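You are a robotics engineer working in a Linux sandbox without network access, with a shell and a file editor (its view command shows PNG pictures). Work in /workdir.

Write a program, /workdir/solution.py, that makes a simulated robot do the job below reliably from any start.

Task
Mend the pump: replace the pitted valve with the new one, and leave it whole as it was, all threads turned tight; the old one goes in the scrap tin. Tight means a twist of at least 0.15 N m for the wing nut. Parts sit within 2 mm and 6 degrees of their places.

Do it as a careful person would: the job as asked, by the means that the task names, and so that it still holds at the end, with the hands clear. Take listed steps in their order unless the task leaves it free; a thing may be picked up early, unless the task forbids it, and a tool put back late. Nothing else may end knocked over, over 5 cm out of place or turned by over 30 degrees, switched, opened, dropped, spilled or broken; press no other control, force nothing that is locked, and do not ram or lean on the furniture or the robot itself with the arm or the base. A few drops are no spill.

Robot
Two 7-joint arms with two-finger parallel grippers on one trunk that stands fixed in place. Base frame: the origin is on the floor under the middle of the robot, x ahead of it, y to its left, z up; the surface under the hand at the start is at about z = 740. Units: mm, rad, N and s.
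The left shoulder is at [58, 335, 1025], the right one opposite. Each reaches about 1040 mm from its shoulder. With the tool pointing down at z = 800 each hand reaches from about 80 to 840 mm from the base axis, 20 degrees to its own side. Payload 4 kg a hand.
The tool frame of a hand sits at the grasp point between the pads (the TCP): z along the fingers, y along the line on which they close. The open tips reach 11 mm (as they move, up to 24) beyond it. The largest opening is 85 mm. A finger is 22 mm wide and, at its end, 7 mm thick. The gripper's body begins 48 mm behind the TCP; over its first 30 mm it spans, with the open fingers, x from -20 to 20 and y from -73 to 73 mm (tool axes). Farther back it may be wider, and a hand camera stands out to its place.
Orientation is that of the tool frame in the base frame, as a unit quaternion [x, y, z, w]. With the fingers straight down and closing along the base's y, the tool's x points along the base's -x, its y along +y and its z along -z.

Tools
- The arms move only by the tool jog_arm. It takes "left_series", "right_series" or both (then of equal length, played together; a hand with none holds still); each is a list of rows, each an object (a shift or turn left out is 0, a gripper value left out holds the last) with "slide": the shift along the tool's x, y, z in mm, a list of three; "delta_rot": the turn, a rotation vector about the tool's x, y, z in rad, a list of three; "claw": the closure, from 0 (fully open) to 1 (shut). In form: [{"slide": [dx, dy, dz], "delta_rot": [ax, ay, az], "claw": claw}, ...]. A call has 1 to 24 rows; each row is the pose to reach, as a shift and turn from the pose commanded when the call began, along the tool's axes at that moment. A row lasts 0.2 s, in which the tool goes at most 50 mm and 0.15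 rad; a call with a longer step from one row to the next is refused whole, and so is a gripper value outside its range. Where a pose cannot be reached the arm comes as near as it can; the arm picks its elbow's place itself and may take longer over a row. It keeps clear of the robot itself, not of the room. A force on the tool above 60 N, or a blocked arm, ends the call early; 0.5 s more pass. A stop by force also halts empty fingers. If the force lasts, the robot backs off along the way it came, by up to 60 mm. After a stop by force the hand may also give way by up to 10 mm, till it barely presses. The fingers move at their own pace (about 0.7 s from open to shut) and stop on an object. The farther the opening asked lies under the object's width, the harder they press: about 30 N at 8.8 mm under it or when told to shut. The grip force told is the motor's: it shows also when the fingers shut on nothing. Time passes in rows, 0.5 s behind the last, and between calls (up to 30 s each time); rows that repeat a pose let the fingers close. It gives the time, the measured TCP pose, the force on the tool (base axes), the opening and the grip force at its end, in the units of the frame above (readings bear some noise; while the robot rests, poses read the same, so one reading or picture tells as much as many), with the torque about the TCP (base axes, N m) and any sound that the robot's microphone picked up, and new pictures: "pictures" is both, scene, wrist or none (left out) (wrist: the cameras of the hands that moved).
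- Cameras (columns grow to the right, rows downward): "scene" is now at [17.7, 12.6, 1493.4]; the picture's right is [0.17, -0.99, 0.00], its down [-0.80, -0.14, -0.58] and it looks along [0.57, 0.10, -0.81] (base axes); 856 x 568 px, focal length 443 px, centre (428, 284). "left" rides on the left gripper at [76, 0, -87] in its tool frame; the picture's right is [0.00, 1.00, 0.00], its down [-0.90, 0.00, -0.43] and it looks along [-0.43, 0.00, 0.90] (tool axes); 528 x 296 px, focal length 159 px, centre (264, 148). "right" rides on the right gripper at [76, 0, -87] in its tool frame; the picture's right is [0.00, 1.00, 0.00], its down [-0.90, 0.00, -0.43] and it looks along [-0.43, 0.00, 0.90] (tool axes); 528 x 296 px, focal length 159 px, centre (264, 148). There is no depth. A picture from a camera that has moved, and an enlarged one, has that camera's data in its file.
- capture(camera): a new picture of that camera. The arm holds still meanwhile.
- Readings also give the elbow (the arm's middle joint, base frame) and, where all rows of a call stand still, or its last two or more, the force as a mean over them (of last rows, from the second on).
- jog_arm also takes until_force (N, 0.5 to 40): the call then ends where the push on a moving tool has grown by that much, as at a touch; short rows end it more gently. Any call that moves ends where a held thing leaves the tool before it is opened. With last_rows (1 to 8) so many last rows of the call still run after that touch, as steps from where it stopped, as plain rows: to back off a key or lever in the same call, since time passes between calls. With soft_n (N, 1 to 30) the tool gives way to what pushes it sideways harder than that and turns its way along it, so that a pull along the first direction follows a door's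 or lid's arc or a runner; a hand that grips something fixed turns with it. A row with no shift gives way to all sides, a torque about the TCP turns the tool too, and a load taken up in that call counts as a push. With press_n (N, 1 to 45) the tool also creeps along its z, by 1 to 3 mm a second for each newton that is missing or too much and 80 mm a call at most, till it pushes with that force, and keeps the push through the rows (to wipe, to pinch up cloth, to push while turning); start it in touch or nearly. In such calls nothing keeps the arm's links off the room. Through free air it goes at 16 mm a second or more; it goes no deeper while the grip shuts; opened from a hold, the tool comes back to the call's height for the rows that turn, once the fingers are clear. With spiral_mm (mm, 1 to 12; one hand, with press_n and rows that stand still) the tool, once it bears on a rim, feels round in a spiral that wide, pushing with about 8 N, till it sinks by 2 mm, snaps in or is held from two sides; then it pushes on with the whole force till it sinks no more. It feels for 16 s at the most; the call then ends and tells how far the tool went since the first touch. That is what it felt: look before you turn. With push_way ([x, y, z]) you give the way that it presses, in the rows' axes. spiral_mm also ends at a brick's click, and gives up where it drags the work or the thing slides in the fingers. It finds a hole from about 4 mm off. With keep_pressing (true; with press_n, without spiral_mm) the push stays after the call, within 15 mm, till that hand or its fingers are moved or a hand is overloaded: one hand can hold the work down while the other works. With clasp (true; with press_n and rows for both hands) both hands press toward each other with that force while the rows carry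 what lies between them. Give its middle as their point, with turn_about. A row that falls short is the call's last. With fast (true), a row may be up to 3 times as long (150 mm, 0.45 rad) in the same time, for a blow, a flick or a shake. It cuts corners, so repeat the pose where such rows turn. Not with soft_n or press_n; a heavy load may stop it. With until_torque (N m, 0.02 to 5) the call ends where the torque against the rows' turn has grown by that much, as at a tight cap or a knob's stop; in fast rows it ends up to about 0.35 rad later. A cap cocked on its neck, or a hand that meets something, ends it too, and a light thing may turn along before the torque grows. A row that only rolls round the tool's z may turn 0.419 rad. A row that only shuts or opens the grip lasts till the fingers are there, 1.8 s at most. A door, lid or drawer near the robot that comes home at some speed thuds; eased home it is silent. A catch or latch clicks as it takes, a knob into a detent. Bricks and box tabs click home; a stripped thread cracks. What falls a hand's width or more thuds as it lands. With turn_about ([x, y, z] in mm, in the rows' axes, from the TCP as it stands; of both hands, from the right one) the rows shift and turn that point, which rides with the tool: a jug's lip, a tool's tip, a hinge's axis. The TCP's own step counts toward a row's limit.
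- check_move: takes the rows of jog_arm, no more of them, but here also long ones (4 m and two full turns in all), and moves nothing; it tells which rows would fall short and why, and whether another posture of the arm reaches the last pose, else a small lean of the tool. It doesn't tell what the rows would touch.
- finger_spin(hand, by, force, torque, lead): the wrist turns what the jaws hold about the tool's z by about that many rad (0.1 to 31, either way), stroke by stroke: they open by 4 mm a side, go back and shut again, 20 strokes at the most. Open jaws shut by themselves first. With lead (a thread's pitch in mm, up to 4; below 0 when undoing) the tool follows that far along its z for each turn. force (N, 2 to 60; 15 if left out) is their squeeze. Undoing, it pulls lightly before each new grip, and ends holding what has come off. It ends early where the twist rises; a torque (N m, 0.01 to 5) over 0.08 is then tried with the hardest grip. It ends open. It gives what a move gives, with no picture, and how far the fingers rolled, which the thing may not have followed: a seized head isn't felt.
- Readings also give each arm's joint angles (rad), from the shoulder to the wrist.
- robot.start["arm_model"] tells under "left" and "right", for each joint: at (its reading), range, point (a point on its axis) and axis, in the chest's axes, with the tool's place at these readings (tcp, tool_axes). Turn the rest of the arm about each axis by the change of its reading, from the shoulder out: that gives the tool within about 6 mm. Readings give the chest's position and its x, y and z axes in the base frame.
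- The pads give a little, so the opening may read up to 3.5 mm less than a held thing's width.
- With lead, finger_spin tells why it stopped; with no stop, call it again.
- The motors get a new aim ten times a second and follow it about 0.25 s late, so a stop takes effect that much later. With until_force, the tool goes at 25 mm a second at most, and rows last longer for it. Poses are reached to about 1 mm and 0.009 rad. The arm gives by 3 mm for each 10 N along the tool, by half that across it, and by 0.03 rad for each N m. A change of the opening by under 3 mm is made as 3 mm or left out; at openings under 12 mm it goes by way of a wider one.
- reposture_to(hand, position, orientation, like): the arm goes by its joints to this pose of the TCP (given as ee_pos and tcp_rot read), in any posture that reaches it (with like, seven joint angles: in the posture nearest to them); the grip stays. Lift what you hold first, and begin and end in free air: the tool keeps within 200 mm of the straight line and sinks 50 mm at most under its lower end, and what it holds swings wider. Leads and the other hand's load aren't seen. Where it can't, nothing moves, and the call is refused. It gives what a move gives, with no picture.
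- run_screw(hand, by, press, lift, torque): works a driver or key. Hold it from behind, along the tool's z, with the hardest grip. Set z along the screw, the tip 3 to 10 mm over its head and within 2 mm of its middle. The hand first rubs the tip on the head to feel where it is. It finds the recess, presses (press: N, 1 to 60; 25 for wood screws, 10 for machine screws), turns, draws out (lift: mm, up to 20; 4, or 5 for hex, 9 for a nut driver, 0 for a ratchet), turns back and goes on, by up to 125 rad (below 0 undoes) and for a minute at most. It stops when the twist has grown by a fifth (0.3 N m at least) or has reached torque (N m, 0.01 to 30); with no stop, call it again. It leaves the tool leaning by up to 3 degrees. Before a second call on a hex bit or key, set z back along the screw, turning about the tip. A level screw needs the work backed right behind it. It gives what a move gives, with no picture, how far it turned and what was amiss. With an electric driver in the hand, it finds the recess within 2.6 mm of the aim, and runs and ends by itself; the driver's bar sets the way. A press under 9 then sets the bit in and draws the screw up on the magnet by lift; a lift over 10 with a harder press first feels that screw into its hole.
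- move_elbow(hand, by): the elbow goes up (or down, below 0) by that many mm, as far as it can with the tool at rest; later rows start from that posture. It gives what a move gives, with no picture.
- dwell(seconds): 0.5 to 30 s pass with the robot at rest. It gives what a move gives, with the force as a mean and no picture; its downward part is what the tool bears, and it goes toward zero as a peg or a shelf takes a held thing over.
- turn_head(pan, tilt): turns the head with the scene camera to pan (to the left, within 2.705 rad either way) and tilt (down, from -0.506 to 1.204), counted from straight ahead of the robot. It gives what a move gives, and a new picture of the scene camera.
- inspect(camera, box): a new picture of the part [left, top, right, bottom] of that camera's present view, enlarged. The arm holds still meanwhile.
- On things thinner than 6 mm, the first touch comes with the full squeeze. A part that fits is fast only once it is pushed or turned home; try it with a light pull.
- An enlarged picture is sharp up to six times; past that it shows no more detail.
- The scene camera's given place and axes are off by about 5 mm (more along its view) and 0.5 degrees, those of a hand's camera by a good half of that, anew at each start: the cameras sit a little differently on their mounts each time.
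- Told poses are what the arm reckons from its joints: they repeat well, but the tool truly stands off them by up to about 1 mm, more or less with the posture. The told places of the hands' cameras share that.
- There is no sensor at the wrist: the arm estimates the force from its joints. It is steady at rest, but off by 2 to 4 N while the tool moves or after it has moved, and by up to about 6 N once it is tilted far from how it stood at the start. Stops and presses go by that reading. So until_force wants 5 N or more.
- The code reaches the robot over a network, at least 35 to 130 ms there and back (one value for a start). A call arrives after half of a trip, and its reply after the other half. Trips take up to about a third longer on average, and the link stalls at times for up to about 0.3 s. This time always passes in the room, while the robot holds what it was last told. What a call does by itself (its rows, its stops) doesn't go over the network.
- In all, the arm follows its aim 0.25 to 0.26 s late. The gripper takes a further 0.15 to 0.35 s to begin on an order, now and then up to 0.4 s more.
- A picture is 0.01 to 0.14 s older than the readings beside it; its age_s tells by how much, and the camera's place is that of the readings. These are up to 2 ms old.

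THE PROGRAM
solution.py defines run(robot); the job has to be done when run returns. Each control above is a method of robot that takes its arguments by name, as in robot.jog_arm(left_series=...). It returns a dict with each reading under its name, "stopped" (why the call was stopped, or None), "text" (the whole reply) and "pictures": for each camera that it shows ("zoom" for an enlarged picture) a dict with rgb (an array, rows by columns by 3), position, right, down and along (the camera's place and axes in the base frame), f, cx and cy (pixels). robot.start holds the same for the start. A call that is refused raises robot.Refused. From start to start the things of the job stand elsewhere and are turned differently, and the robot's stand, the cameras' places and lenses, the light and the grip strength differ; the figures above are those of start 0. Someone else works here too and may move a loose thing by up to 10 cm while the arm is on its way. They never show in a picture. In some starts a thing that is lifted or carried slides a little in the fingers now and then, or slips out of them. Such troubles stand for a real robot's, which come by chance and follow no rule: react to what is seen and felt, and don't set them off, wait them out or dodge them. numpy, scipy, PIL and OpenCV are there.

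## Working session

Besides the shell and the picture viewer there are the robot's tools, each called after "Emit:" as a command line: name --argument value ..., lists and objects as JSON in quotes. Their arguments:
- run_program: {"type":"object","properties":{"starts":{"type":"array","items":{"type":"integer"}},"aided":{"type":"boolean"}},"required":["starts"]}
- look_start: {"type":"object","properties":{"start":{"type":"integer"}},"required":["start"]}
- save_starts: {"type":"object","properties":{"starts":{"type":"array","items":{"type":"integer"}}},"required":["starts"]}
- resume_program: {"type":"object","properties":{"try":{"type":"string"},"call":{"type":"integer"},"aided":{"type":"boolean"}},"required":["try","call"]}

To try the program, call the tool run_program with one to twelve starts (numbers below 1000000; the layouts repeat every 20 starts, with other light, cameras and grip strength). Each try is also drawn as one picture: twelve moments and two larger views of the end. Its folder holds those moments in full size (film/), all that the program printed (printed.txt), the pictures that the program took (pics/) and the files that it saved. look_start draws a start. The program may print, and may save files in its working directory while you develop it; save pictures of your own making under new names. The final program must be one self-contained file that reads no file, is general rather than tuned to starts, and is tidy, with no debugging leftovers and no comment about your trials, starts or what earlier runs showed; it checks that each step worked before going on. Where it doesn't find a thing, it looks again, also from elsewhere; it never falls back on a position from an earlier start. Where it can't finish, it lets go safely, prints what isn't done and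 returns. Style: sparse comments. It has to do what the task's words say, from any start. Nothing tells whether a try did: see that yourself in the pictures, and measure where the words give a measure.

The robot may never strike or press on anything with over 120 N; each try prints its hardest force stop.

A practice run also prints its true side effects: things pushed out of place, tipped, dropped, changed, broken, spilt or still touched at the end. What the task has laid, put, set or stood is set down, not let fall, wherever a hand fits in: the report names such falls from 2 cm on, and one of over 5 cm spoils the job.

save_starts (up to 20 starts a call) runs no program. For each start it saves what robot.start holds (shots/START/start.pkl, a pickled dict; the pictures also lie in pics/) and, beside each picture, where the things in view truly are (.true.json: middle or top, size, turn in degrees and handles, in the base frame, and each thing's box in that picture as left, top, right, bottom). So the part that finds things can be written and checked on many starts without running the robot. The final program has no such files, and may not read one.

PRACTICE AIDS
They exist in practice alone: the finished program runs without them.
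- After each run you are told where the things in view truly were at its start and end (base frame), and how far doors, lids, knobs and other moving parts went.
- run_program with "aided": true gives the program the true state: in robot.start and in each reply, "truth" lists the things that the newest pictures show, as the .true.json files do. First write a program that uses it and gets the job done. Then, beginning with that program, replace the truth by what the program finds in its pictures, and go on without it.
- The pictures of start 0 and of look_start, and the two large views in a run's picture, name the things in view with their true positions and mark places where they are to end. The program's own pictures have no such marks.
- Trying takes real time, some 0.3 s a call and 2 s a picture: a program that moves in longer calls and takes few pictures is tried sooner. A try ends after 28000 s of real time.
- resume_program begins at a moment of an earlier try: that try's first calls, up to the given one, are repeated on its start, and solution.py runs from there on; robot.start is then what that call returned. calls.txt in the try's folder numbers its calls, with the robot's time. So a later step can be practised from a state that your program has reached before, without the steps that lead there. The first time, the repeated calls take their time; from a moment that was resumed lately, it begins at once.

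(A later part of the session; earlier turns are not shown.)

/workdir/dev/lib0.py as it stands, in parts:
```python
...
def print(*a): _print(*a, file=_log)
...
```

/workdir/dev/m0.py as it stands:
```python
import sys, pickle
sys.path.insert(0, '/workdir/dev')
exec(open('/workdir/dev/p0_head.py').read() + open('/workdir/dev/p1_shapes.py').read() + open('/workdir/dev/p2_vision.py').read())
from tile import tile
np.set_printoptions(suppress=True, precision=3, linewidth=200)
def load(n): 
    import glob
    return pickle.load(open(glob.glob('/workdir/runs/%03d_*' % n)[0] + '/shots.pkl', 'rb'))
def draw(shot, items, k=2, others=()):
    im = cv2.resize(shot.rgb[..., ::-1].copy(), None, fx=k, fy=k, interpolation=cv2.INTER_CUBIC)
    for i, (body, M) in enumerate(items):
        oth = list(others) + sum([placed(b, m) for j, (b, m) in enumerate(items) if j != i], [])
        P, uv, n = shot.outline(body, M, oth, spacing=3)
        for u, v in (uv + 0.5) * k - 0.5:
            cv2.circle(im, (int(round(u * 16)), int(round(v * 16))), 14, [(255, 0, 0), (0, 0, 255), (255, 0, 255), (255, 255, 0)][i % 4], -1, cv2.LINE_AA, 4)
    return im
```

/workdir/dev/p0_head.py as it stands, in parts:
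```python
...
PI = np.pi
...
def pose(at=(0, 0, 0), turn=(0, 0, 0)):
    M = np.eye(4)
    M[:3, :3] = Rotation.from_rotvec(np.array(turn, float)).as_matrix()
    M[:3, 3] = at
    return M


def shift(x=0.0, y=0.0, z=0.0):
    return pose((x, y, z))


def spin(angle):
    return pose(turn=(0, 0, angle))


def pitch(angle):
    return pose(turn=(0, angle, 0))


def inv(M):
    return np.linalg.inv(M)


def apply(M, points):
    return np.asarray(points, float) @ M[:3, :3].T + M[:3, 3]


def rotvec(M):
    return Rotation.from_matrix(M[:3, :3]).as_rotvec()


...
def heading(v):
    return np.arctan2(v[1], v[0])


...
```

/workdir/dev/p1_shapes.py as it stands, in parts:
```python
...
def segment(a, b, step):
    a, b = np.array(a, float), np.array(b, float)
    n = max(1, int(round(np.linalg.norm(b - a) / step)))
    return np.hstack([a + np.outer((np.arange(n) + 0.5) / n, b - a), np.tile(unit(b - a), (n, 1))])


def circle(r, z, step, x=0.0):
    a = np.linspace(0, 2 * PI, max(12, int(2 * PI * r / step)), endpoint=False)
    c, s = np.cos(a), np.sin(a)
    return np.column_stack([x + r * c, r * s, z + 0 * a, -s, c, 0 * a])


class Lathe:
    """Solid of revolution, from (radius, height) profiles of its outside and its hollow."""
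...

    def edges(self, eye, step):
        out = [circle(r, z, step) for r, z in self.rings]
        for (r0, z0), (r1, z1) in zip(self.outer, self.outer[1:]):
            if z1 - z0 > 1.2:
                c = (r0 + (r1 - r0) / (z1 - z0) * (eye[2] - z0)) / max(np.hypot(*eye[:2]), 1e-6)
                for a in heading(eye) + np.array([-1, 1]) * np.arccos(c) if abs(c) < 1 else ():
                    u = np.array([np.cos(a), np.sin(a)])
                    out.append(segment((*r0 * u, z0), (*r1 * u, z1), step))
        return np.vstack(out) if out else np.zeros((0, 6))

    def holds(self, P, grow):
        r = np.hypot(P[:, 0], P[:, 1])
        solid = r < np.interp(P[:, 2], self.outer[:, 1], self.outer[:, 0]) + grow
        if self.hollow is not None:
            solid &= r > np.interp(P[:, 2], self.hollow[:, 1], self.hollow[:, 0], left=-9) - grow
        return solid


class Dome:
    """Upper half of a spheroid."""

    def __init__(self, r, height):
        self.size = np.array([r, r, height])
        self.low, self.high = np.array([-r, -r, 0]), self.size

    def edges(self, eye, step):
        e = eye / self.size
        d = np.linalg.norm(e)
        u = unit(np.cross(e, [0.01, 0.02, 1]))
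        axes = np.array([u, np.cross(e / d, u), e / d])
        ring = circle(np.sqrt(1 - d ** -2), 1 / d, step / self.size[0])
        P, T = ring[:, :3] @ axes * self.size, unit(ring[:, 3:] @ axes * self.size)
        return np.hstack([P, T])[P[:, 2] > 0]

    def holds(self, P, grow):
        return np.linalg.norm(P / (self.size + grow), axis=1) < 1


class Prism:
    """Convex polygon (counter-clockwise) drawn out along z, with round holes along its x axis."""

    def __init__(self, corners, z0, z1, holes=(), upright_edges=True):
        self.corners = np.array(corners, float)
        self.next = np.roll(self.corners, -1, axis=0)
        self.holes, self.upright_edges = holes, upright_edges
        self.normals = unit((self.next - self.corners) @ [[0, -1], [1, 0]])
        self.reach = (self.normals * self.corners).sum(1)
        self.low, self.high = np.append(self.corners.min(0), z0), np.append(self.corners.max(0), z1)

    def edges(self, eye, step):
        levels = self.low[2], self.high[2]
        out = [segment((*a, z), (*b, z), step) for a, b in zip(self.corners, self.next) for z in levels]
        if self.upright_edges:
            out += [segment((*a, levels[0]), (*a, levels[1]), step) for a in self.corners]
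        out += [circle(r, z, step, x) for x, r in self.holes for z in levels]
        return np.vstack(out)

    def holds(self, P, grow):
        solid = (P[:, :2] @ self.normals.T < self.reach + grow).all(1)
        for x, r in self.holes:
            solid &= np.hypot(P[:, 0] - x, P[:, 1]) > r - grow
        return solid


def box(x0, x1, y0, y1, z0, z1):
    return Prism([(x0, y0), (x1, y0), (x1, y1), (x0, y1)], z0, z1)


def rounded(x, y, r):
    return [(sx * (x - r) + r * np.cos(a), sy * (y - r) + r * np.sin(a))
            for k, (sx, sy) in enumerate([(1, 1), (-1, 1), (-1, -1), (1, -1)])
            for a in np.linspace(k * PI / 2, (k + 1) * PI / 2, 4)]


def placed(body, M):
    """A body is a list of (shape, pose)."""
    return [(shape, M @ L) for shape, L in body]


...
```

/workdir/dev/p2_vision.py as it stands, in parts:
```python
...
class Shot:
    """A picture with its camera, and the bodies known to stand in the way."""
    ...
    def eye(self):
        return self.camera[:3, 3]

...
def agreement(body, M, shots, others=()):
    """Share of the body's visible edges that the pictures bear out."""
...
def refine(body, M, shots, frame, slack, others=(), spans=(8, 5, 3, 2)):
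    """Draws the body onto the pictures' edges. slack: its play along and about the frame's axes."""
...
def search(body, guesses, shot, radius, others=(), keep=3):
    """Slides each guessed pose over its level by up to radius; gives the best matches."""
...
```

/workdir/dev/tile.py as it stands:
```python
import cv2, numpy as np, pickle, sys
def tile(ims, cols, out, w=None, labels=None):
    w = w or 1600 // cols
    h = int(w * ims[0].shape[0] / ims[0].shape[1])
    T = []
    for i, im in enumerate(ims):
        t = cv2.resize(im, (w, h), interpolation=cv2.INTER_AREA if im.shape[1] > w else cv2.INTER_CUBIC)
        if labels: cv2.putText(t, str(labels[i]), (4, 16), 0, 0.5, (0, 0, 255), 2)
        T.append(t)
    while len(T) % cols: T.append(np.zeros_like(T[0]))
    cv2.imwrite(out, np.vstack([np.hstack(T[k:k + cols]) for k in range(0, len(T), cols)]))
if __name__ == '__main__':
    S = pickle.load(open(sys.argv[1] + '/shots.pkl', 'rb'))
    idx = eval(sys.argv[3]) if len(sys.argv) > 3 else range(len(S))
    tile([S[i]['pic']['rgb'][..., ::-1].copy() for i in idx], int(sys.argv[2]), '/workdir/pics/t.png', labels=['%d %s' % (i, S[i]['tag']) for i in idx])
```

```bash
cd /workdir; python3 - <<'E'
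s=open('dev/p1_shapes.py').read()
a=s.index('    def edges(self, eye, step):\n        out = [circle(r, z, step) for r, z in self.rings]')
b=s.index('    def holds(self, P, grow):\n        r = np.hypot')
s=s[:a]+'''    def edges(self, eye, step):
        out = [circle(r, z, step) for r, z in self.rings]
        grazing = []
        for (r0, z0), (r1, z1) in zip(self.outer, self.outer[1:]):
            if z1 - z0 > 1.2:
                c = (r0 + (r1 - r0) / (z1 - z0) * (eye[2] - z0)) / max(np.hypot(*eye[:2]), 1e-6)
                a = np.arccos(np.clip(c, -1, 1))
                if grazing and (r0, z0) not in self.rings:
                    grazing += [(r0, b, z0) for b in np.linspace(grazing[-1][1], a, 6)[1:-1]]
                grazing += [(r0, a, z0), (r1, a, z1)]
        for side in (-1, 1):
            line = [(r * np.cos(heading(eye) + side * a), r * np.sin(heading(eye) + side * a), z) for r, a, z in grazing]
            out += [segment(p, q, step) for p, q, g, h in zip(line, line[1:], grazing, grazing[1:])
                    if p != q and 0 < g[1] + h[1] < 2 * PI]
        return np.vstack(out) if out else np.zeros((0, 6))

'''+s[b:]
a=s.index('class Dome:'); b=s.index('class Prism:')
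s=s[:a]+s[b:]
open('dev/p1_shapes.py','w').write(s)
E
cat > dev/p1b_models.py <<'E'
# ---------------------------------------------------------------- the things, each with its origin under its middle

HERE = np.eye(4)
ON_EDGE = pose(turn=(PI / 2, 0, 0))
STUDS = (40, -40)

WING = Prism([(7.9, 0.3), (15.9, 11.5), (17, 18.3), (12.5, 19.9), (6.1, 9.7)], -2, 2)
NUT = [(Lathe([(8, 0.5), (8, 9.5), (7.5, 10)], [(4.3, 0), (4.3, 9.2), (5.1, 10)]), HERE),
       (WING, ON_EDGE), (WING, spin(PI) @ ON_EDGE)]
BAR = [(Prism(rounded(53, 11, 7.8), 0.7, 9.3, [(-40, 4.3), (0, 5.3), (40, 4.3)], False), HERE)]
VESSEL = [(Lathe([(20, 0.4), (20, 7.6), (19.6, 8)], rings=[(20, 0.4), (19.8, 7.8)]), HERE),
          (Lathe([(18, 8), (18, 30), (17.5, 35), (16, 40), (13.6, 44.5), (10.4, 47), (4.5, 48.3)],
                 rings=[(18, 8), (18, 30)]), HERE),
          (Lathe([(4.5, 48.3), (4.5, 54.2), (3.7, 55)]), HERE)]
VALVE = [(Lathe([(6.4, 0), (7.9, 1.5), (7.9, 13)]), HERE),
         (Lathe([(12.3, 13), (13, 13.7), (13, 17.1), (12.3, 17.9)]), HERE),
         (Lathe([(6, 17.9), (6, 35), (5, 36)]), HERE)]

PLATE = [(Prism(rounded(85, 70, 4), 0, 9.3, (), False), shift(30))]
BARREL = [(Lathe([(24.5, 10), (24.5, 61.6)], [(8.3, 42), (8.3, 54.8), (9.5, 56), (20.7, 56.01), (20.7, 61.7)],
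                 [(24.5, 10), (24.5, 61.6), (8.3, 54.8), (9.5, 56), (20.7, 56.01), (20.7, 61.7)]), HERE)]
PIPES = [(Lathe([(13.9, 22), (13.9, 72)], rings=[(13.9, 72)]), shift(z=31) @ pitch(PI / 2)),
         (Lathe([(5.9, 24), (5.9, 35)], rings=[]), shift(z=26) @ pitch(-PI / 2))]
POST = [(Lathe([(10, 10), (10, 21)]), HERE), (Lathe([(6.9, 21), (6.9, 103.5)]), HERE),
        (Lathe([(4, 103.5), (4, 122.1), (3.1, 123)]), HERE)]
PUMP = PLATE + BARREL + PIPES + placed(POST, shift(y=STUDS[0])) + placed(POST, shift(y=STUDS[1]))
PISTON = [(Lathe([(17, 72), (17, 84), (7, 85), (7, 115)]), shift(z=31) @ pitch(PI / 2)),
          (Lathe([(9, 35), (9, 47), (4, 48), (4, 56)]), shift(z=26) @ pitch(-PI / 2))]
STUD_TOP = 123


def fingertip(width):
    """How far the fingers reach beyond the TCP."""
    return np.sqrt(57.2 ** 2 - (width / 2 - 5.9) ** 2) - 33.4


def pads(width):
    y, z = width / 2, fingertip(width) - 3.1
    rubber = [(-10.9, z - 34.3), (10.9, z - 34.3), (10.9, z), (9, z + 2.2), (6, z + 3.1), (-6, z + 3.1), (-9, z + 2.2), (-10.9, z)]
    finger = [(Prism(rubber, -y - 1.55, -y, (), False), ON_EDGE), (box(-10.9, 10.9, y + 1.55, y + 6.65, z - 34.3, z), HERE)]
    return finger + placed(finger, spin(PI))


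def knuckles(width):
    y, z = width / 2, fingertip(width)
    finger = [(box(-8, 8, y + 7.5, y + 15, z - 45, z - 8), HERE), (box(-13, 13, y + 2, y + 32, -70, z - 41), HERE)]
    return finger + placed(finger, spin(PI))


E
sed -i "s#open('/workdir/dev/p1_shapes.py').read() +#open('/workdir/dev/p1_shapes.py').read() + open('/workdir/dev/p1b_models.py').read() +#" dev/m0.py
cat > /tmp/a.py <<'E'
exec(open('/workdir/dev/m0.py').read())
import time
NOM = np.eye(4); NOM[:3,:3] = Rotation.from_matrix(np.array([[0,1,0],[-.9026,0,-.4305],[-.4305,0,.9026]]).T).as_matrix(); NOM[:3,3] = [76.3,0,-87.2]
BA=NOM@pose([3.69,.38,3.51],[.0047,-.0004,.0028])
ims=[]
for n,i in [(9,7),(9,8),(9,9),(9,10),(3,12),(3,13),(3,14),(8,10),(8,8),(8,4),(8,2),(10,1),(3,0)]:
    s=load(n)[i]; sh=Shot(s['pic']); sh.camera=NOM.copy(); sh.screens=[]
    t0=time.time()
    b=pads(s['w']); oth=knuckles(s['w'])
    M=search(b,[shift(z=z) for z in (-3,0,3)],sh,9,oth,1)[0]
    sh.screens=placed(oth,M)
    M=refine(b,M,[sh],NOM,[5,5,5,.005,.005,.005],spans=(10,7,5,3,2,2))
    mount=inv(M)@NOM
    E=inv(BA)@mount
    err=[apply(mount@inv(BA),p)-p for p in ([0,0,25],[0,0,60],[0,0,100])]
    print(n,i,s['w'],round(sh.f),'agree %.2f'%agreement(b,M,[sh]),E[:3,3],rotvec(E)*100,*err,'%.2fs'%(time.time()-t0))
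    ims.append(draw(sh,[(b,M)]))
tile([ims[k] for k in (0,1,4,5)],2,'/workdir/pics/t.png',w=900)
E
python3 /tmp/a.py; ls runs/015_start1/film
```

```text
9 7 85.2 478 agree 0.82 [-0.007 -0.138 -0.307] [-0.214 -0.007 -0.062] [ 0.02  -0.004 -0.379] [-0.055 -0.016 -0.379] [-0.141 -0.029 -0.38 ] 0.06s
9 8 50.1 478 agree 0.82 [-0.122 -0.092 -0.176] [-0.214  0.068 -0.169] [-0.082  0.002 -0.281] [-0.157 -0.002 -0.281] [-0.243 -0.006 -0.281] 0.07s
9 9 25.2 478 agree 0.81 [-0.067 -0.198 -0.366] [-0.273  0.026 -0.17 ] [ 0.031  0.003 -0.452] [-0.065 -0.014 -0.453] [-0.174 -0.034 -0.453] 0.06s
9 10 0.0 478 agree 0.52 [-0.584 -4.014 -2.38 ] [-0.503  0.201 -0.061] [ 4.094 -0.299 -0.812] [ 3.918 -0.245 -0.813] [ 3.717 -0.184 -0.813] 0.06s
3 12 40.5 943 agree 0.87 [ 0.034  0.195 -0.694] [ 0.147 -0.034 -0.084] [ 0.277  0.008 -0.604] [ 0.329 -0.015 -0.604] [ 0.388 -0.042 -0.604] 0.08s
3 13 20.4 943 agree 0.85 [ 0.035  0.228 -0.521] [ 0.148 -0.035 -0.057] [ 0.177  0.002 -0.46 ] [ 0.229 -0.018 -0.46 ] [ 0.288 -0.04  -0.46 ] 0.08s
3 14 0.0 943 agree 0.62 [ 0.615 -1.525 -6.744] [-0.555  0.119 -0.377] [ 3.633  0.854 -5.868] [ 3.438  0.836 -5.869] [ 3.216  0.814 -5.869] 0.07s
8 10 60.0 420 agree 0.88 [-0.091 -0.211  0.203] [-0.266  0.02  -0.217] [-0.193 -0.02   0.073] [-0.286 -0.046  0.073] [-0.393 -0.076  0.073] 0.07s
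8 8 60.0 637 agree 0.83 [-0.14  -0.248  0.334] [-0.195  0.061 -0.2  ] [-0.137 -0.019  0.262] [-0.205 -0.03   0.262] [-0.283 -0.042  0.262] 0.06s
8 4 44.7 478 agree 0.86 [-0.072 -0.317 -0.058] [-0.24  -0.017 -0.291] [ 0.04  -0.033 -0.102] [-0.044 -0.082 -0.102] [-0.141 -0.137 -0.102] 0.06s
8 2 43.5 637 agree 0.88 [-0.056 -0.348  0.919] [-0.301 -0.013 -0.222] [-0.412 -0.027  0.751] [-0.517 -0.065  0.751] [-0.637 -0.108  0.751] 0.06s
10 1 29.7 420 agree 0.85 [-0.089 -0.304 -0.501] [-0.338  0.014 -0.223] [ 0.112 -0.024 -0.579] [-0.006 -0.053 -0.579] [-0.141 -0.087 -0.579] 0.06s
3 0 85.2 478 agree 0.79 [-0.213 -0.311  0.141] [-0.312  0.098 -0.235] [-0.128 -0.036  0.026] [-0.237 -0.04   0.026] [-0.362 -0.044  0.026] 0.06s
00_608s.png
01_608s.png
02_642s.png
03_642s.png
04_642s.png
05_676s.png
06_676s.png
07_712s.png
08_712s.png
09_712s.png
10_716s.png
11_716s.png
```

View /workdir/pics/t.png

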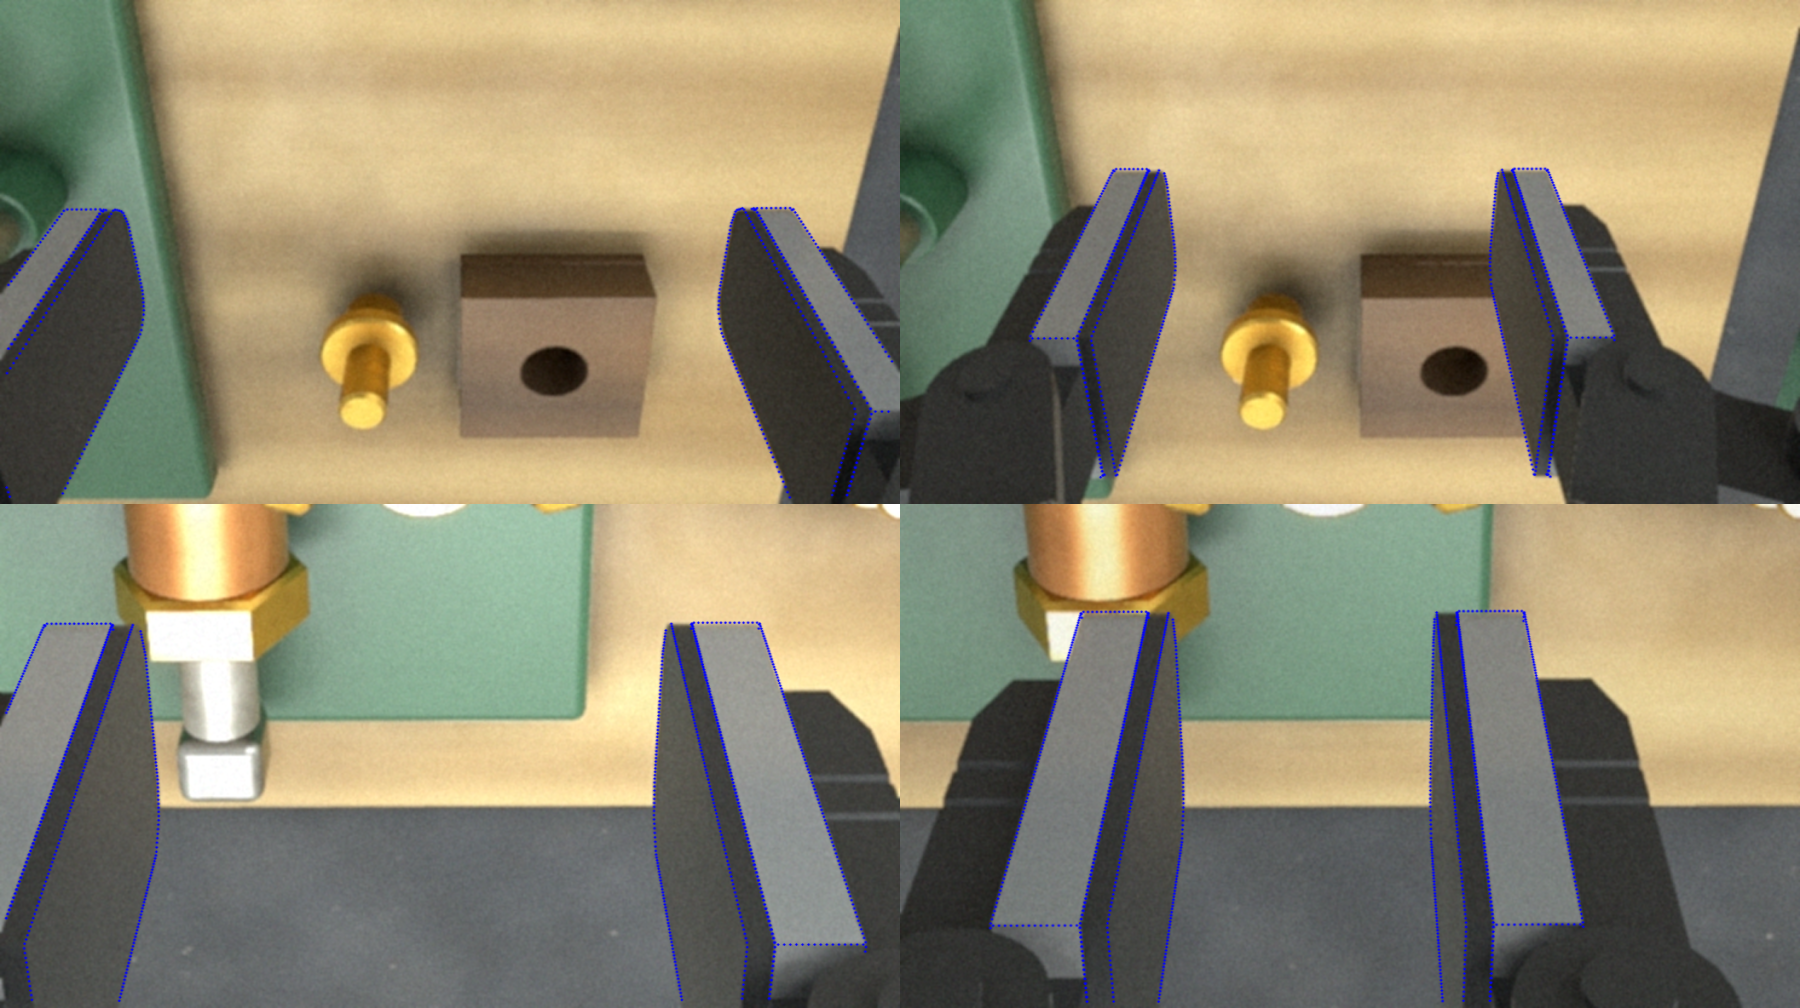

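```bash
cd /workdir; python3 - <<'E'
import cv2,glob,sys
sys.path.insert(0,'dev')
from tile import tile
f=sorted(glob.glob('runs/009_start1/film/*.png'))
print(f, cv2.imread(f[0]).shape)
tile([cv2.imread(x) for x in f[2:8]]+[cv2.imread('shots/6/pics/000_scene.png'),cv2.imread('shots/16/pics/000_scene.png')],2,'pics/t.png',w=850)
E
cat dev/e7.py | head -60
```

```text
['runs/009_start1/film/00_152s.png', 'runs/009_start1/film/01_170s.png', 'runs/009_start1/film/02_193s.png', 'runs/009_start1/film/03_208s.png', 'runs/009_start1/film/04_238s.png', 'runs/009_start1/film/05_270s.png', 'runs/009_start1/film/06_300s.png', 'runs/009_start1/film/07_334s.png', 'runs/009_start1/film/08_372s.png', 'runs/009_start1/film/09_394s.png', 'runs/009_start1/film/10_438s.png', 'runs/009_start1/film/11_465s.png'] (400, 640, 3)
def run(robot):
    L, R = Arm(robot, 'left'), Arm(robot, 'right')
    L.f = 159.3
    Y = rz(np.pi / 2) @ DOWN
    L.zoom([515, 0, 875], 100, 'bar stuck')
    L.zoom([515, -40, 875], 44, 'bar stuck')
    dump()
    for r in [0.6, 1.2, 2.0]:
        for d in [(r, 0), (-r, r), (-r, -r), (r, -r), (0, r)]:
            L.jog([dict(slide=[d[0], d[1], 0])] * 2, press_n=8); L.say('wiggle %s' % (d,))
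        if L.p[2] < 887: break
    show(L.r, 'bar')
    assert L.p[2] < 887
    L.grip(44)
    L.go(L.p + [0, 0, 45], Y)
    L.go([430, -110, 930], rz(0.6) @ DOWN)
    L.go([430, -110, 930], rz(-0.4) @ DOWN)
    L.fine([430, -110, 781.5], rz(-0.4) @ DOWN)
    L.grip(0); L.say('nut')
    L.go([430, -110, 930])
    L.go([515, -40, 930])
    roll(L, -2 * np.pi)
    L.fine([515, -40, 909], L.R)
    L.jog([dict(slide=[0, 0, 2 * i]) for i in range(1, 6)], until_force=6); L.say('nut touches')
    for k in range(9):
        n = 16
        L.jog([dict(delta_rot=[0, 0, 2 * np.pi * (i + 1) / n]) for i in range(n)], until_torque=0.3, press_n=5); L.say('turned')
        if L.r['stopped']: break
        if k < 2:
            z0 = L.p[2]
            L.jog([dict(slide=[0, 0, -5])]); L.say('pulled')
            L.jog([dict(slide=[0, 0, 4])])
        L.grip(44)
        roll(L, -2 * np.pi)
        L.grip(0); L.say('regrip')
    L.zoom([515, -40, 885], 44, 'nut on stud'); show(L.r, 'nut', 'feed')
    for k in range(6):
        roll(L, 0.03); L.say('more')
    L.grip(44)
    L.zoom([515, -40, 885], 44, 'nut on stud'); show(L.r, 'nut', 'feed')
    dump()
```

View /workdir/pics/t.png

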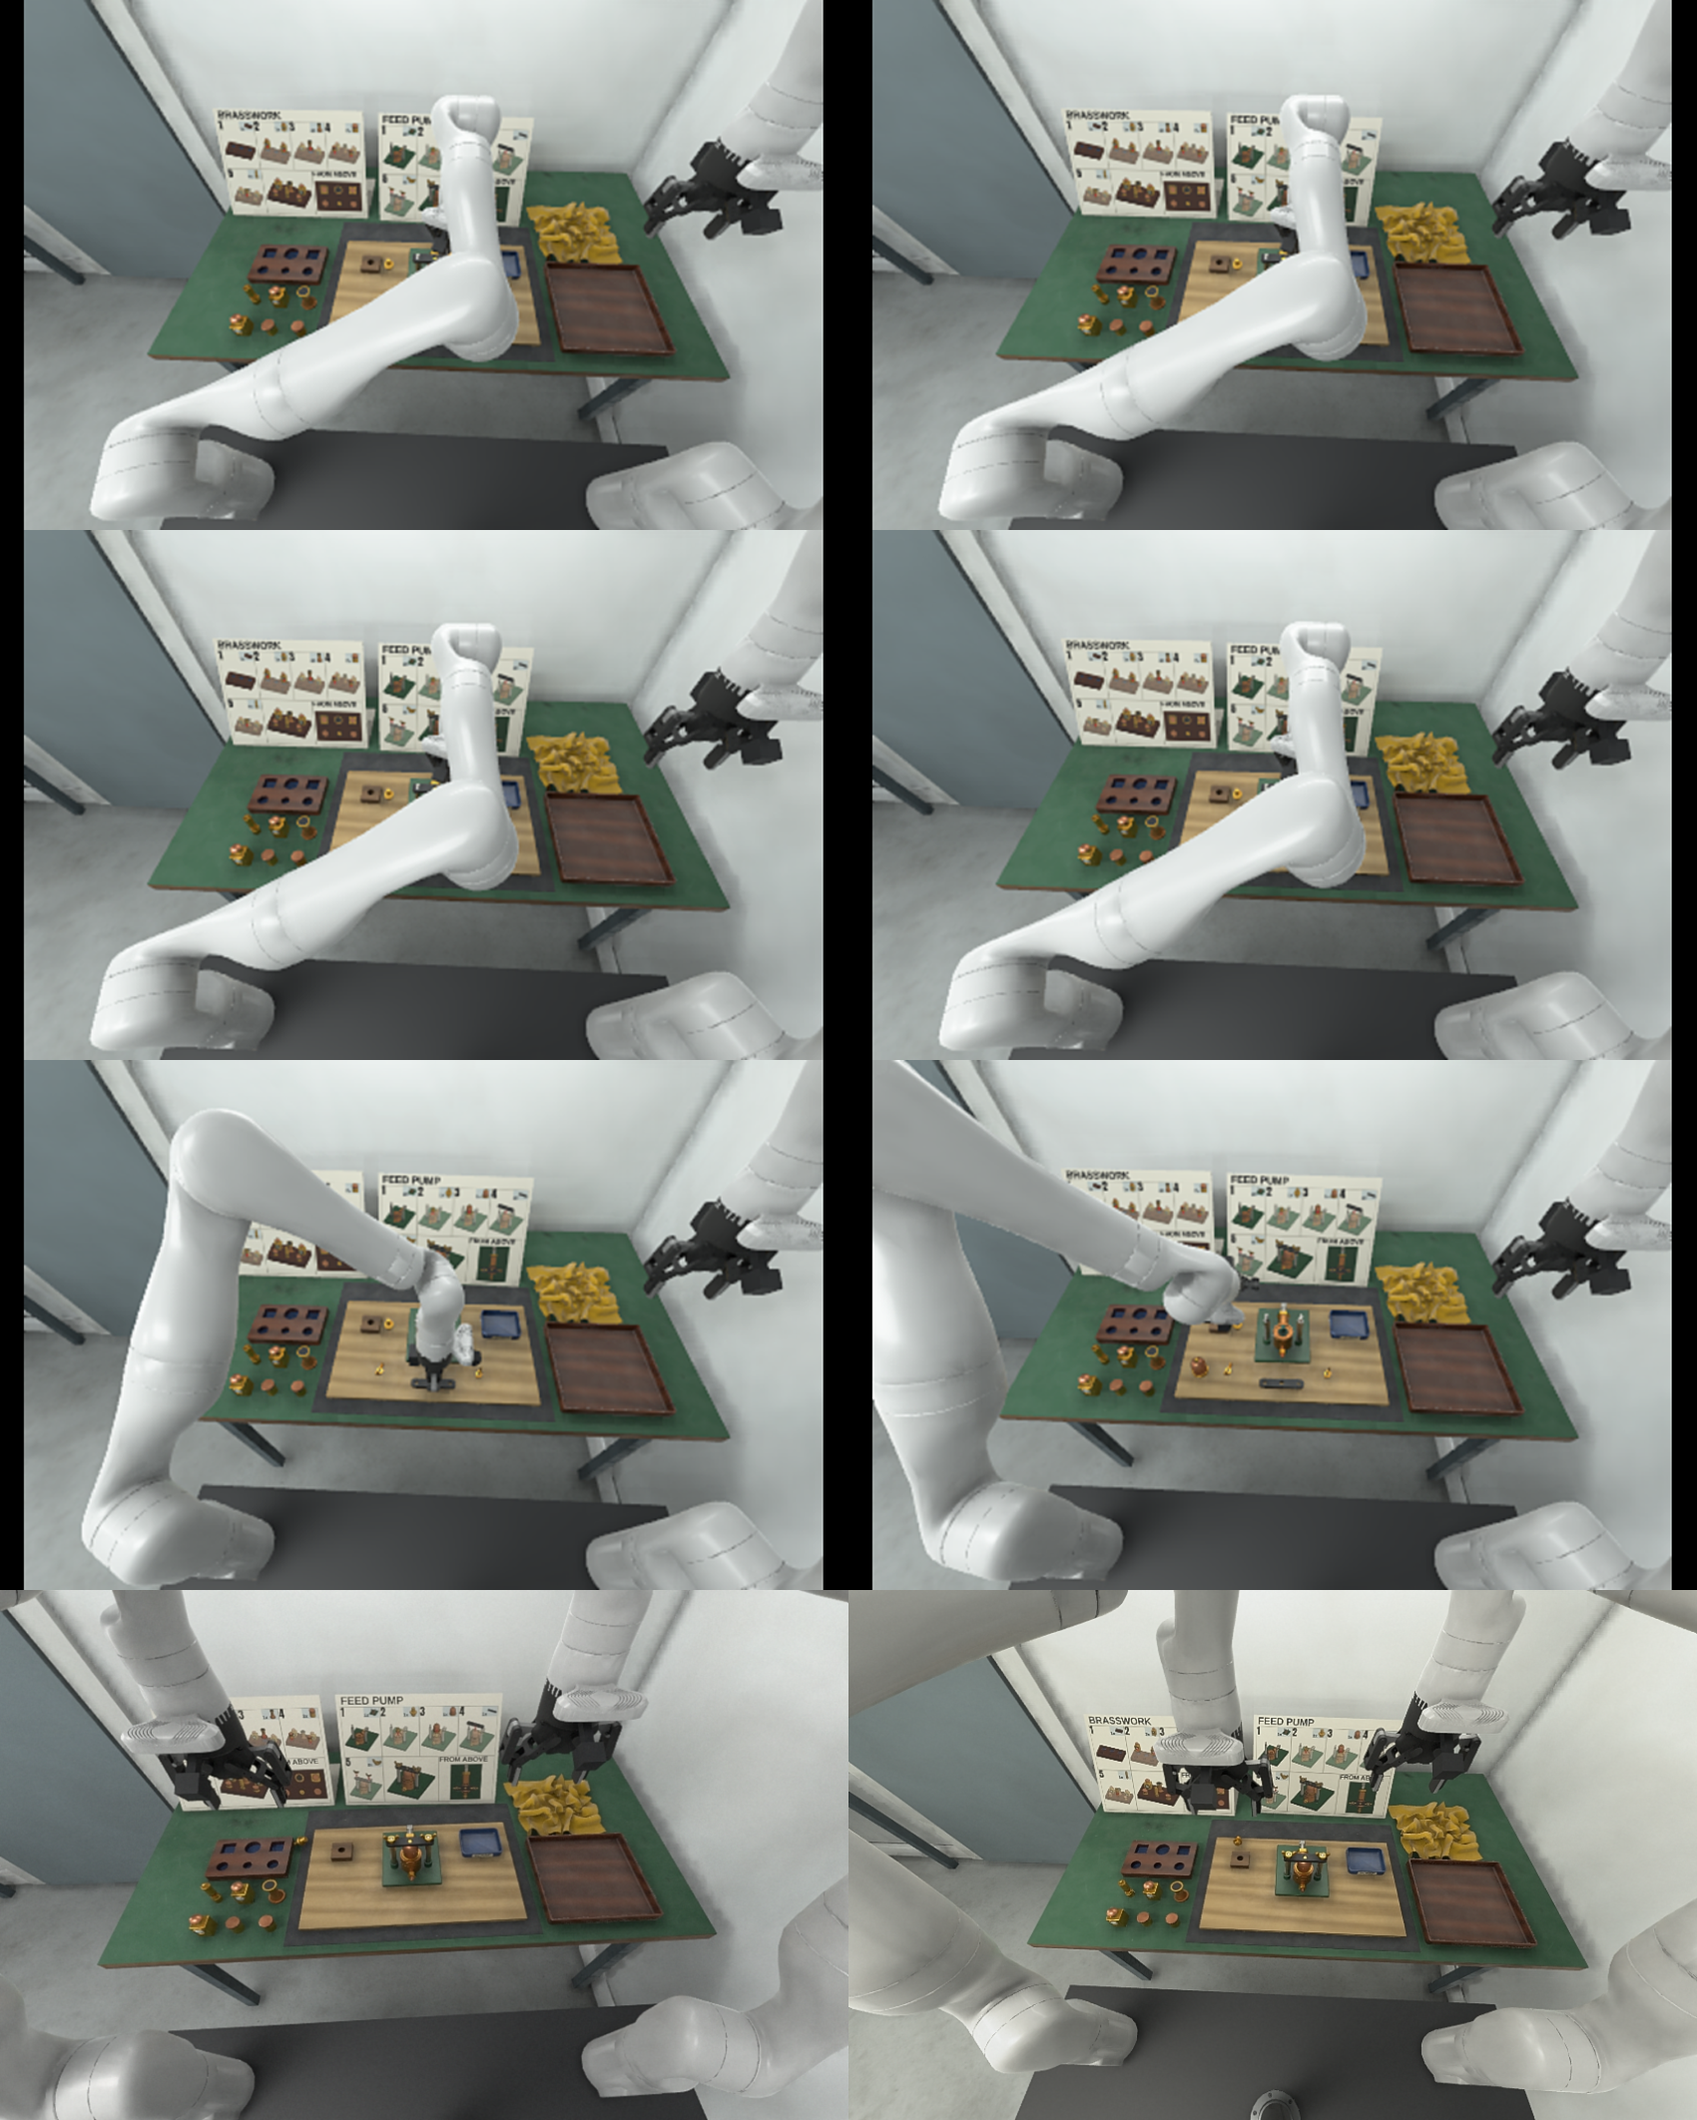

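```bash
cd /workdir; cat dev/e9.py; head -40 runs/015_start1/log.txt | cut -c1-200; cut -c1-220 runs/014_start1/log.txt | tail -45; grep -rn "check_move" dev/e*.py | head -3; grep -h -m3 -A4 "fall short\|reach" runs/00[3-9]*/log.txt runs/00[2-9]*/printed.txt | cut -c1-400 | head -20
```

```text
def yawof(A): return np.arctan2(-A.R[0, 1], A.R[1, 1])
def run(robot):
    L, R = Arm(robot, 'left'), Arm(robot, 'right')
    L.f = 159.3
    def rep(tag):
        r = robot.capture(camera='left')
        print(tag, 'yaw %.3f' % yawof(L), 'Mz', L.r['left_moment'][2], 'w', L.w, [(t['yaw']) for t in r['truth'] if t['name'] in ('wing nut', 'feed pump')], L.r['stopped'], [l for l in L.r['text'].split('\n') if 'sound' in l or 'hear' in l])
    def slow(a, n, **kw):
        L.jog([dict(delta_rot=[0, 0, a * (i + 1) / n]) for i in range(n)], **kw)
    L.grip(0); rep('grip')
    for k in range(8):
        slow(-0.02, 1); print('back', '%.3f' % yawof(L), L.r['left_moment'][2])
    rep('undone')
    slow(-0.5, 4); rep('undone')
    for tq in [0.25, 0.4, 0.55, 0.7]:
        slow(1.0, 24, until_torque=tq); rep('tq %.2f' % tq)
    for k in range(10):
        slow(0.03, 1); print('on', '%.3f' % yawof(L), L.r['left_moment'][2])
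    rep('on')
    for k in range(12):
        slow(-0.02, 1); print('back', '%.3f' % yawof(L), L.r['left_moment'][2])
    rep('undone')
grip yaw -1.347 Mz 0.24 w 15.9 [157.0, 131.0, -90.0] None []
back -1.337 0.12
back -1.323 -0.21
back -1.300 -0.29
back -1.277 -0.23
back -1.264 -0.21
back -1.240 -0.16
back -1.218 -0.29
back -1.198 -0.22
undone yaw -1.198 Mz -0.22 w 15.9 [157.0, 131.0, -90.0] None []
undone yaw -0.698 Mz -0.13 w 15.6 [157.0, 132.0, -90.0] None []
tq 0.25 yaw -0.711 Mz -0.17 w 15.6 [157.0, 132.0, -90.0] stopped in row 2 (left hand): the torque grew by the amount asked; the commanded pose is now the measured one []
tq 0.40 yaw -1.211 Mz -0.18 w 15.9 [157.0, 132.0, -90.0] stopped in row 13 (left hand): the torque grew by the amount asked; the commanded pose is now the measured one []
tq 0.55 yaw -1.353 Mz -0.05 w 15.9 [157.0, 130.0, -90.0] stopped in row 5 (left hand): the torque grew by the amount asked; the commanded pose is now the measured one []
tq 0.70 yaw -1.402 Mz -0.12 w 15.9 [157.0, 127.0, -90.0] stopped in row 3 (left hand): the torque grew by the amount asked; the commanded pose is now the measured one []
on -1.412 0.48
on -1.442 0.48
on -1.472 0.57
on -1.499 0.52
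on -1.526 0.7
on -1.551 0.69
on -1.588 0.67
on -1.616 0.8
on -1.644 0.92
on -1.673 0.8
on yaw -1.673 Mz 0.8 w 16.5 [157.0, 114.0, -90.0] None []
back -1.670 0.31
back -1.657 0.14
back -1.639 -0.15
back -1.625 -0.21
back -1.605 -0.27
back -1.582 -0.21
back -1.568 -0.27
back -1.545 -0.29
back -1.523 -0.26
back -1.506 -0.32
back -1.487 -0.26
back -1.463 -0.3
undone yaw -1.463 Mz -0.3 w 15.9 [157.0, 114.0, -90.0] None []
time: 657.7
left_ee_pos: [515.1, -39.7, 893.9]
left_tcp_rot: [0.57, 0.822, 0.002, 0.0]
left_force: [-0.9, 0.4, 1.0]
left_moment: [-0.04, -0.1, -0.33]
left_gripper_width: 15.9
left_grasp_force: 43.2
left_joint angles: [1.079, 0.89, 0.857, 1.204, -0.648, 1.316, -2.19]
left_elbow: [223.1, 43.0, 1286.0]
right_ee_pos: [399.7, -380.0, 1100.1]
right_tcp_rot: [-0.001, 1.0, 0.0, 0.0]
right_force: [-0.5, 0.4, 0.9]
right_moment: [0.14, -0.07, 0.13]
right_gripper_width: 85.2
right_grasp_force: 0.1
right_joint angles: [-1.134, 0.223, -1.208, 1.583, 0.209, 1.48, 3.058]
right_elbow: [88.1, -413.0, 1436.0]
left joints allow a turn about the tool's z of: [6.109, -1.047]
chest position: [-0.2, 0.1, 1025.0]
chest axes: [[1.0, 0.0, 0.0], [0.0, 1.0, 0.0], [0.0, 0.0, 1.0]]
head pan, tilt: [0.042, 0.915]
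stopped in row 3 (left hand): the torque grew by the amount asked; the commanded pose is now the measured one
[('wing nut', [430.0, 130.0, 765.0], 157.0, 0), ('wing nut', [515.0, -40.0, 879.0], 135.0, 0), ('feed pump', [545.0, 0.0, 817.0], -90.0, 0)]
rest t 658.9 p [515.1 -39.7 893.9] rv [ 0.006  0.    -1.208] w 15.9 g 42.4 F [-0.6, 0.8, 0.9] M [0.01, -0.25, -0.26] q7 -2.196 stop None
more t 659.7 p [515.1 -39.7 893.9] rv [ 0.006  0.    -1.21 ] w 15.9 g 43.1 F [0.1, -0.3, 0.8] M [-0.01, -0.12, 0.05] q7 -2.194 stop None
rest t 660.8 p [515.1 -39.7 893.9] rv [ 0.006  0.    -1.211] w 15.9 g 42.9 F [0.0, -0.3, 0.9] M [-0.02, -0.3, 0.01] q7 -2.192 stop None
more t 661.6 p [515.1 -39.7 893.9] rv [ 0.006  0.    -1.223] w 15.9 g 42.4 F [-0.6, -0.3, 1.1] M [-0.18, -0.18, 0.05] q7 -2.182 stop None
rest t 662.7 p [515.1 -39.7 893.9] rv [ 0.004  0.    -1.227] w 15.9 g 42.7 F [-0.5, -0.2, 1.0] M [-0.15, -0.17, 0.07] q7 -2.178 stop None
more t 663.5 p [515.1 -39.8 893.9] rv [ 0.004  0.    -1.237] w 15.9 g 42.9 F [-0.4, -0.3, 0.7] M [-0.08, -0.14, 0.14] q7 -2.169 stop None
rest t 664.6 p [515.1 -39.8 893.9] rv [ 0.004  0.    -1.24 ] w 15.9 g 42.9 F [-0.3, -0.2, 0.6] M [-0.12, -0.18, 0.14] q7 -2.166 stop None
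more t 665.4 p [515.1 -39.9 893.9] rv [ 0.006  0.    -1.253] w 15.9 g 42.7 F [-0.4, -0.8, 0.6] M [-0.02, -0.17, 0.3] q7 -2.155 stop None
rest t 666.5 p [515.1 -39.9 893.9] rv [ 0.006  0.    -1.257] w 15.9 g 42.9 F [-0.5, -0.6, 1.0] M [0.01, 0.1, 0.12] q7 -2.152 stop None
more t 667.3 p [515.1 -39.9 893.9] rv [ 0.009  0.002 -1.264] w 15.9 g 42.8 F [-1.5, -0.2, 1.4] M [0.08, -0.33, 0.25] q7 -2.147 stop None
rest t 668.4 p [515.1 -39.9 893.9] rv [ 0.009  0.    -1.27 ] w 15.9 g 42.5 F [-0.9, -0.6, 1.5] M [0.07, 0.08, 0.1] q7 -2.143 stop None
more t 669.2 p [515.1 -39.9 893.9] rv [ 0.009  0.    -1.281] w 15.9 g 42.8 F [-0.4, -0.6, 0.4] M [-0.04, -0.13, 0.38] q7 -2.133 stop None
rest t 670.3 p [515.1 -39.9 893.9] rv [ 0.009  0.    -1.287] w 15.9 g 42.7 F [-0.9, -0.3, 0.5] M [-0.04, -0.23, 0.25] q7 -2.128 stop None
more t 671.1 p [515.1 -39.9 893.9] rv [ 0.009  0.    -1.291] w 15.9 g 42.5 F [-0.4, -0.2, 0.4] M [-0.16, -0.26, 0.36] q7 -2.124 stop None
rest t 672.2 p [515.1 -39.9 893.8] rv [ 0.009  0.    -1.299] w 15.9 g 42.5 F [-1.2, -0.2, 1.3] M [0.19, -0.18, 0.2] q7 -2.117 stop None
more t 673.0 p [515.1 -39.9 893.8] rv [ 0.009  0.    -1.31 ] w 15.9 g 43.1 F [-1.5, -0.1, 1.4] M [-0.02, -0.25, 0.44] q7 -2.108 stop None
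rest t 674.1 p [515.  -39.9 893.8] rv [ 0.011  0.002 -1.317] w 15.9 g 42.1 F [0.3, 0.0, 0.6] M [0.0, -0.14, 0.16] q7 -2.101 stop None
more t 675.0 p [515.  -39.9 893.8] rv [ 0.013  0.    -1.321] w 15.9 g 42.8 F [0.0, -0.4, 0.5] M [-0.03, -0.04, 0.18] q7 -2.098 stop None
rest t 676.0 p [515.  -39.9 893.8] rv [ 0.013  0.    -1.324] w 15.9 g 43.1 F [0.1, 0.1, 0.4] M [-0.22, -0.12, 0.23] q7 -2.094 stop None
more t 676.9 p [515.  -39.9 893.8] rv [ 0.013  0.    -1.337] w 15.9 g 43.2 F [-0.1, 0.2, 0.5] M [-0.24, -0.17, 0.47] q7 -2.084 stop None
open t 678.1 p [515.  -39.9 893.8] rv [ 0.013  0.    -1.355] w 44.4 g 0.1 F [-0.9, 0.8, 0.8] M [-0.06, -0.27, -0.05] q7 -2.066 stop None
[('wing nut', [430.0, 130.0, 765.0], 157.0, 0), ('wing nut', [515.0, -40.0, 879.0], 131.0, 0), ('feed pump', [545.0, 0.0, 817.0], -90.0, 0)]
dev/e1.py:25:    print(robot.check_move(left_series=[dict(slide=[-300, -100, 0])]))
{'stopped': None, 'text': 'left hand would fall short: row 1 (row 1: joint 4 at its end (1 is at the shoulder); short by 137.0 mm and 0.0 rad; no clear posture reaches the last pose from here)', 'left hand would fall short': 'row 1 (row 1: joint 4 at its end (1 is at the shoulder); short by 137.0 mm and 0.0 rad; no clear posture reaches the last pose from here)', 'truth': [{'name': 'new valve', 'c
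```

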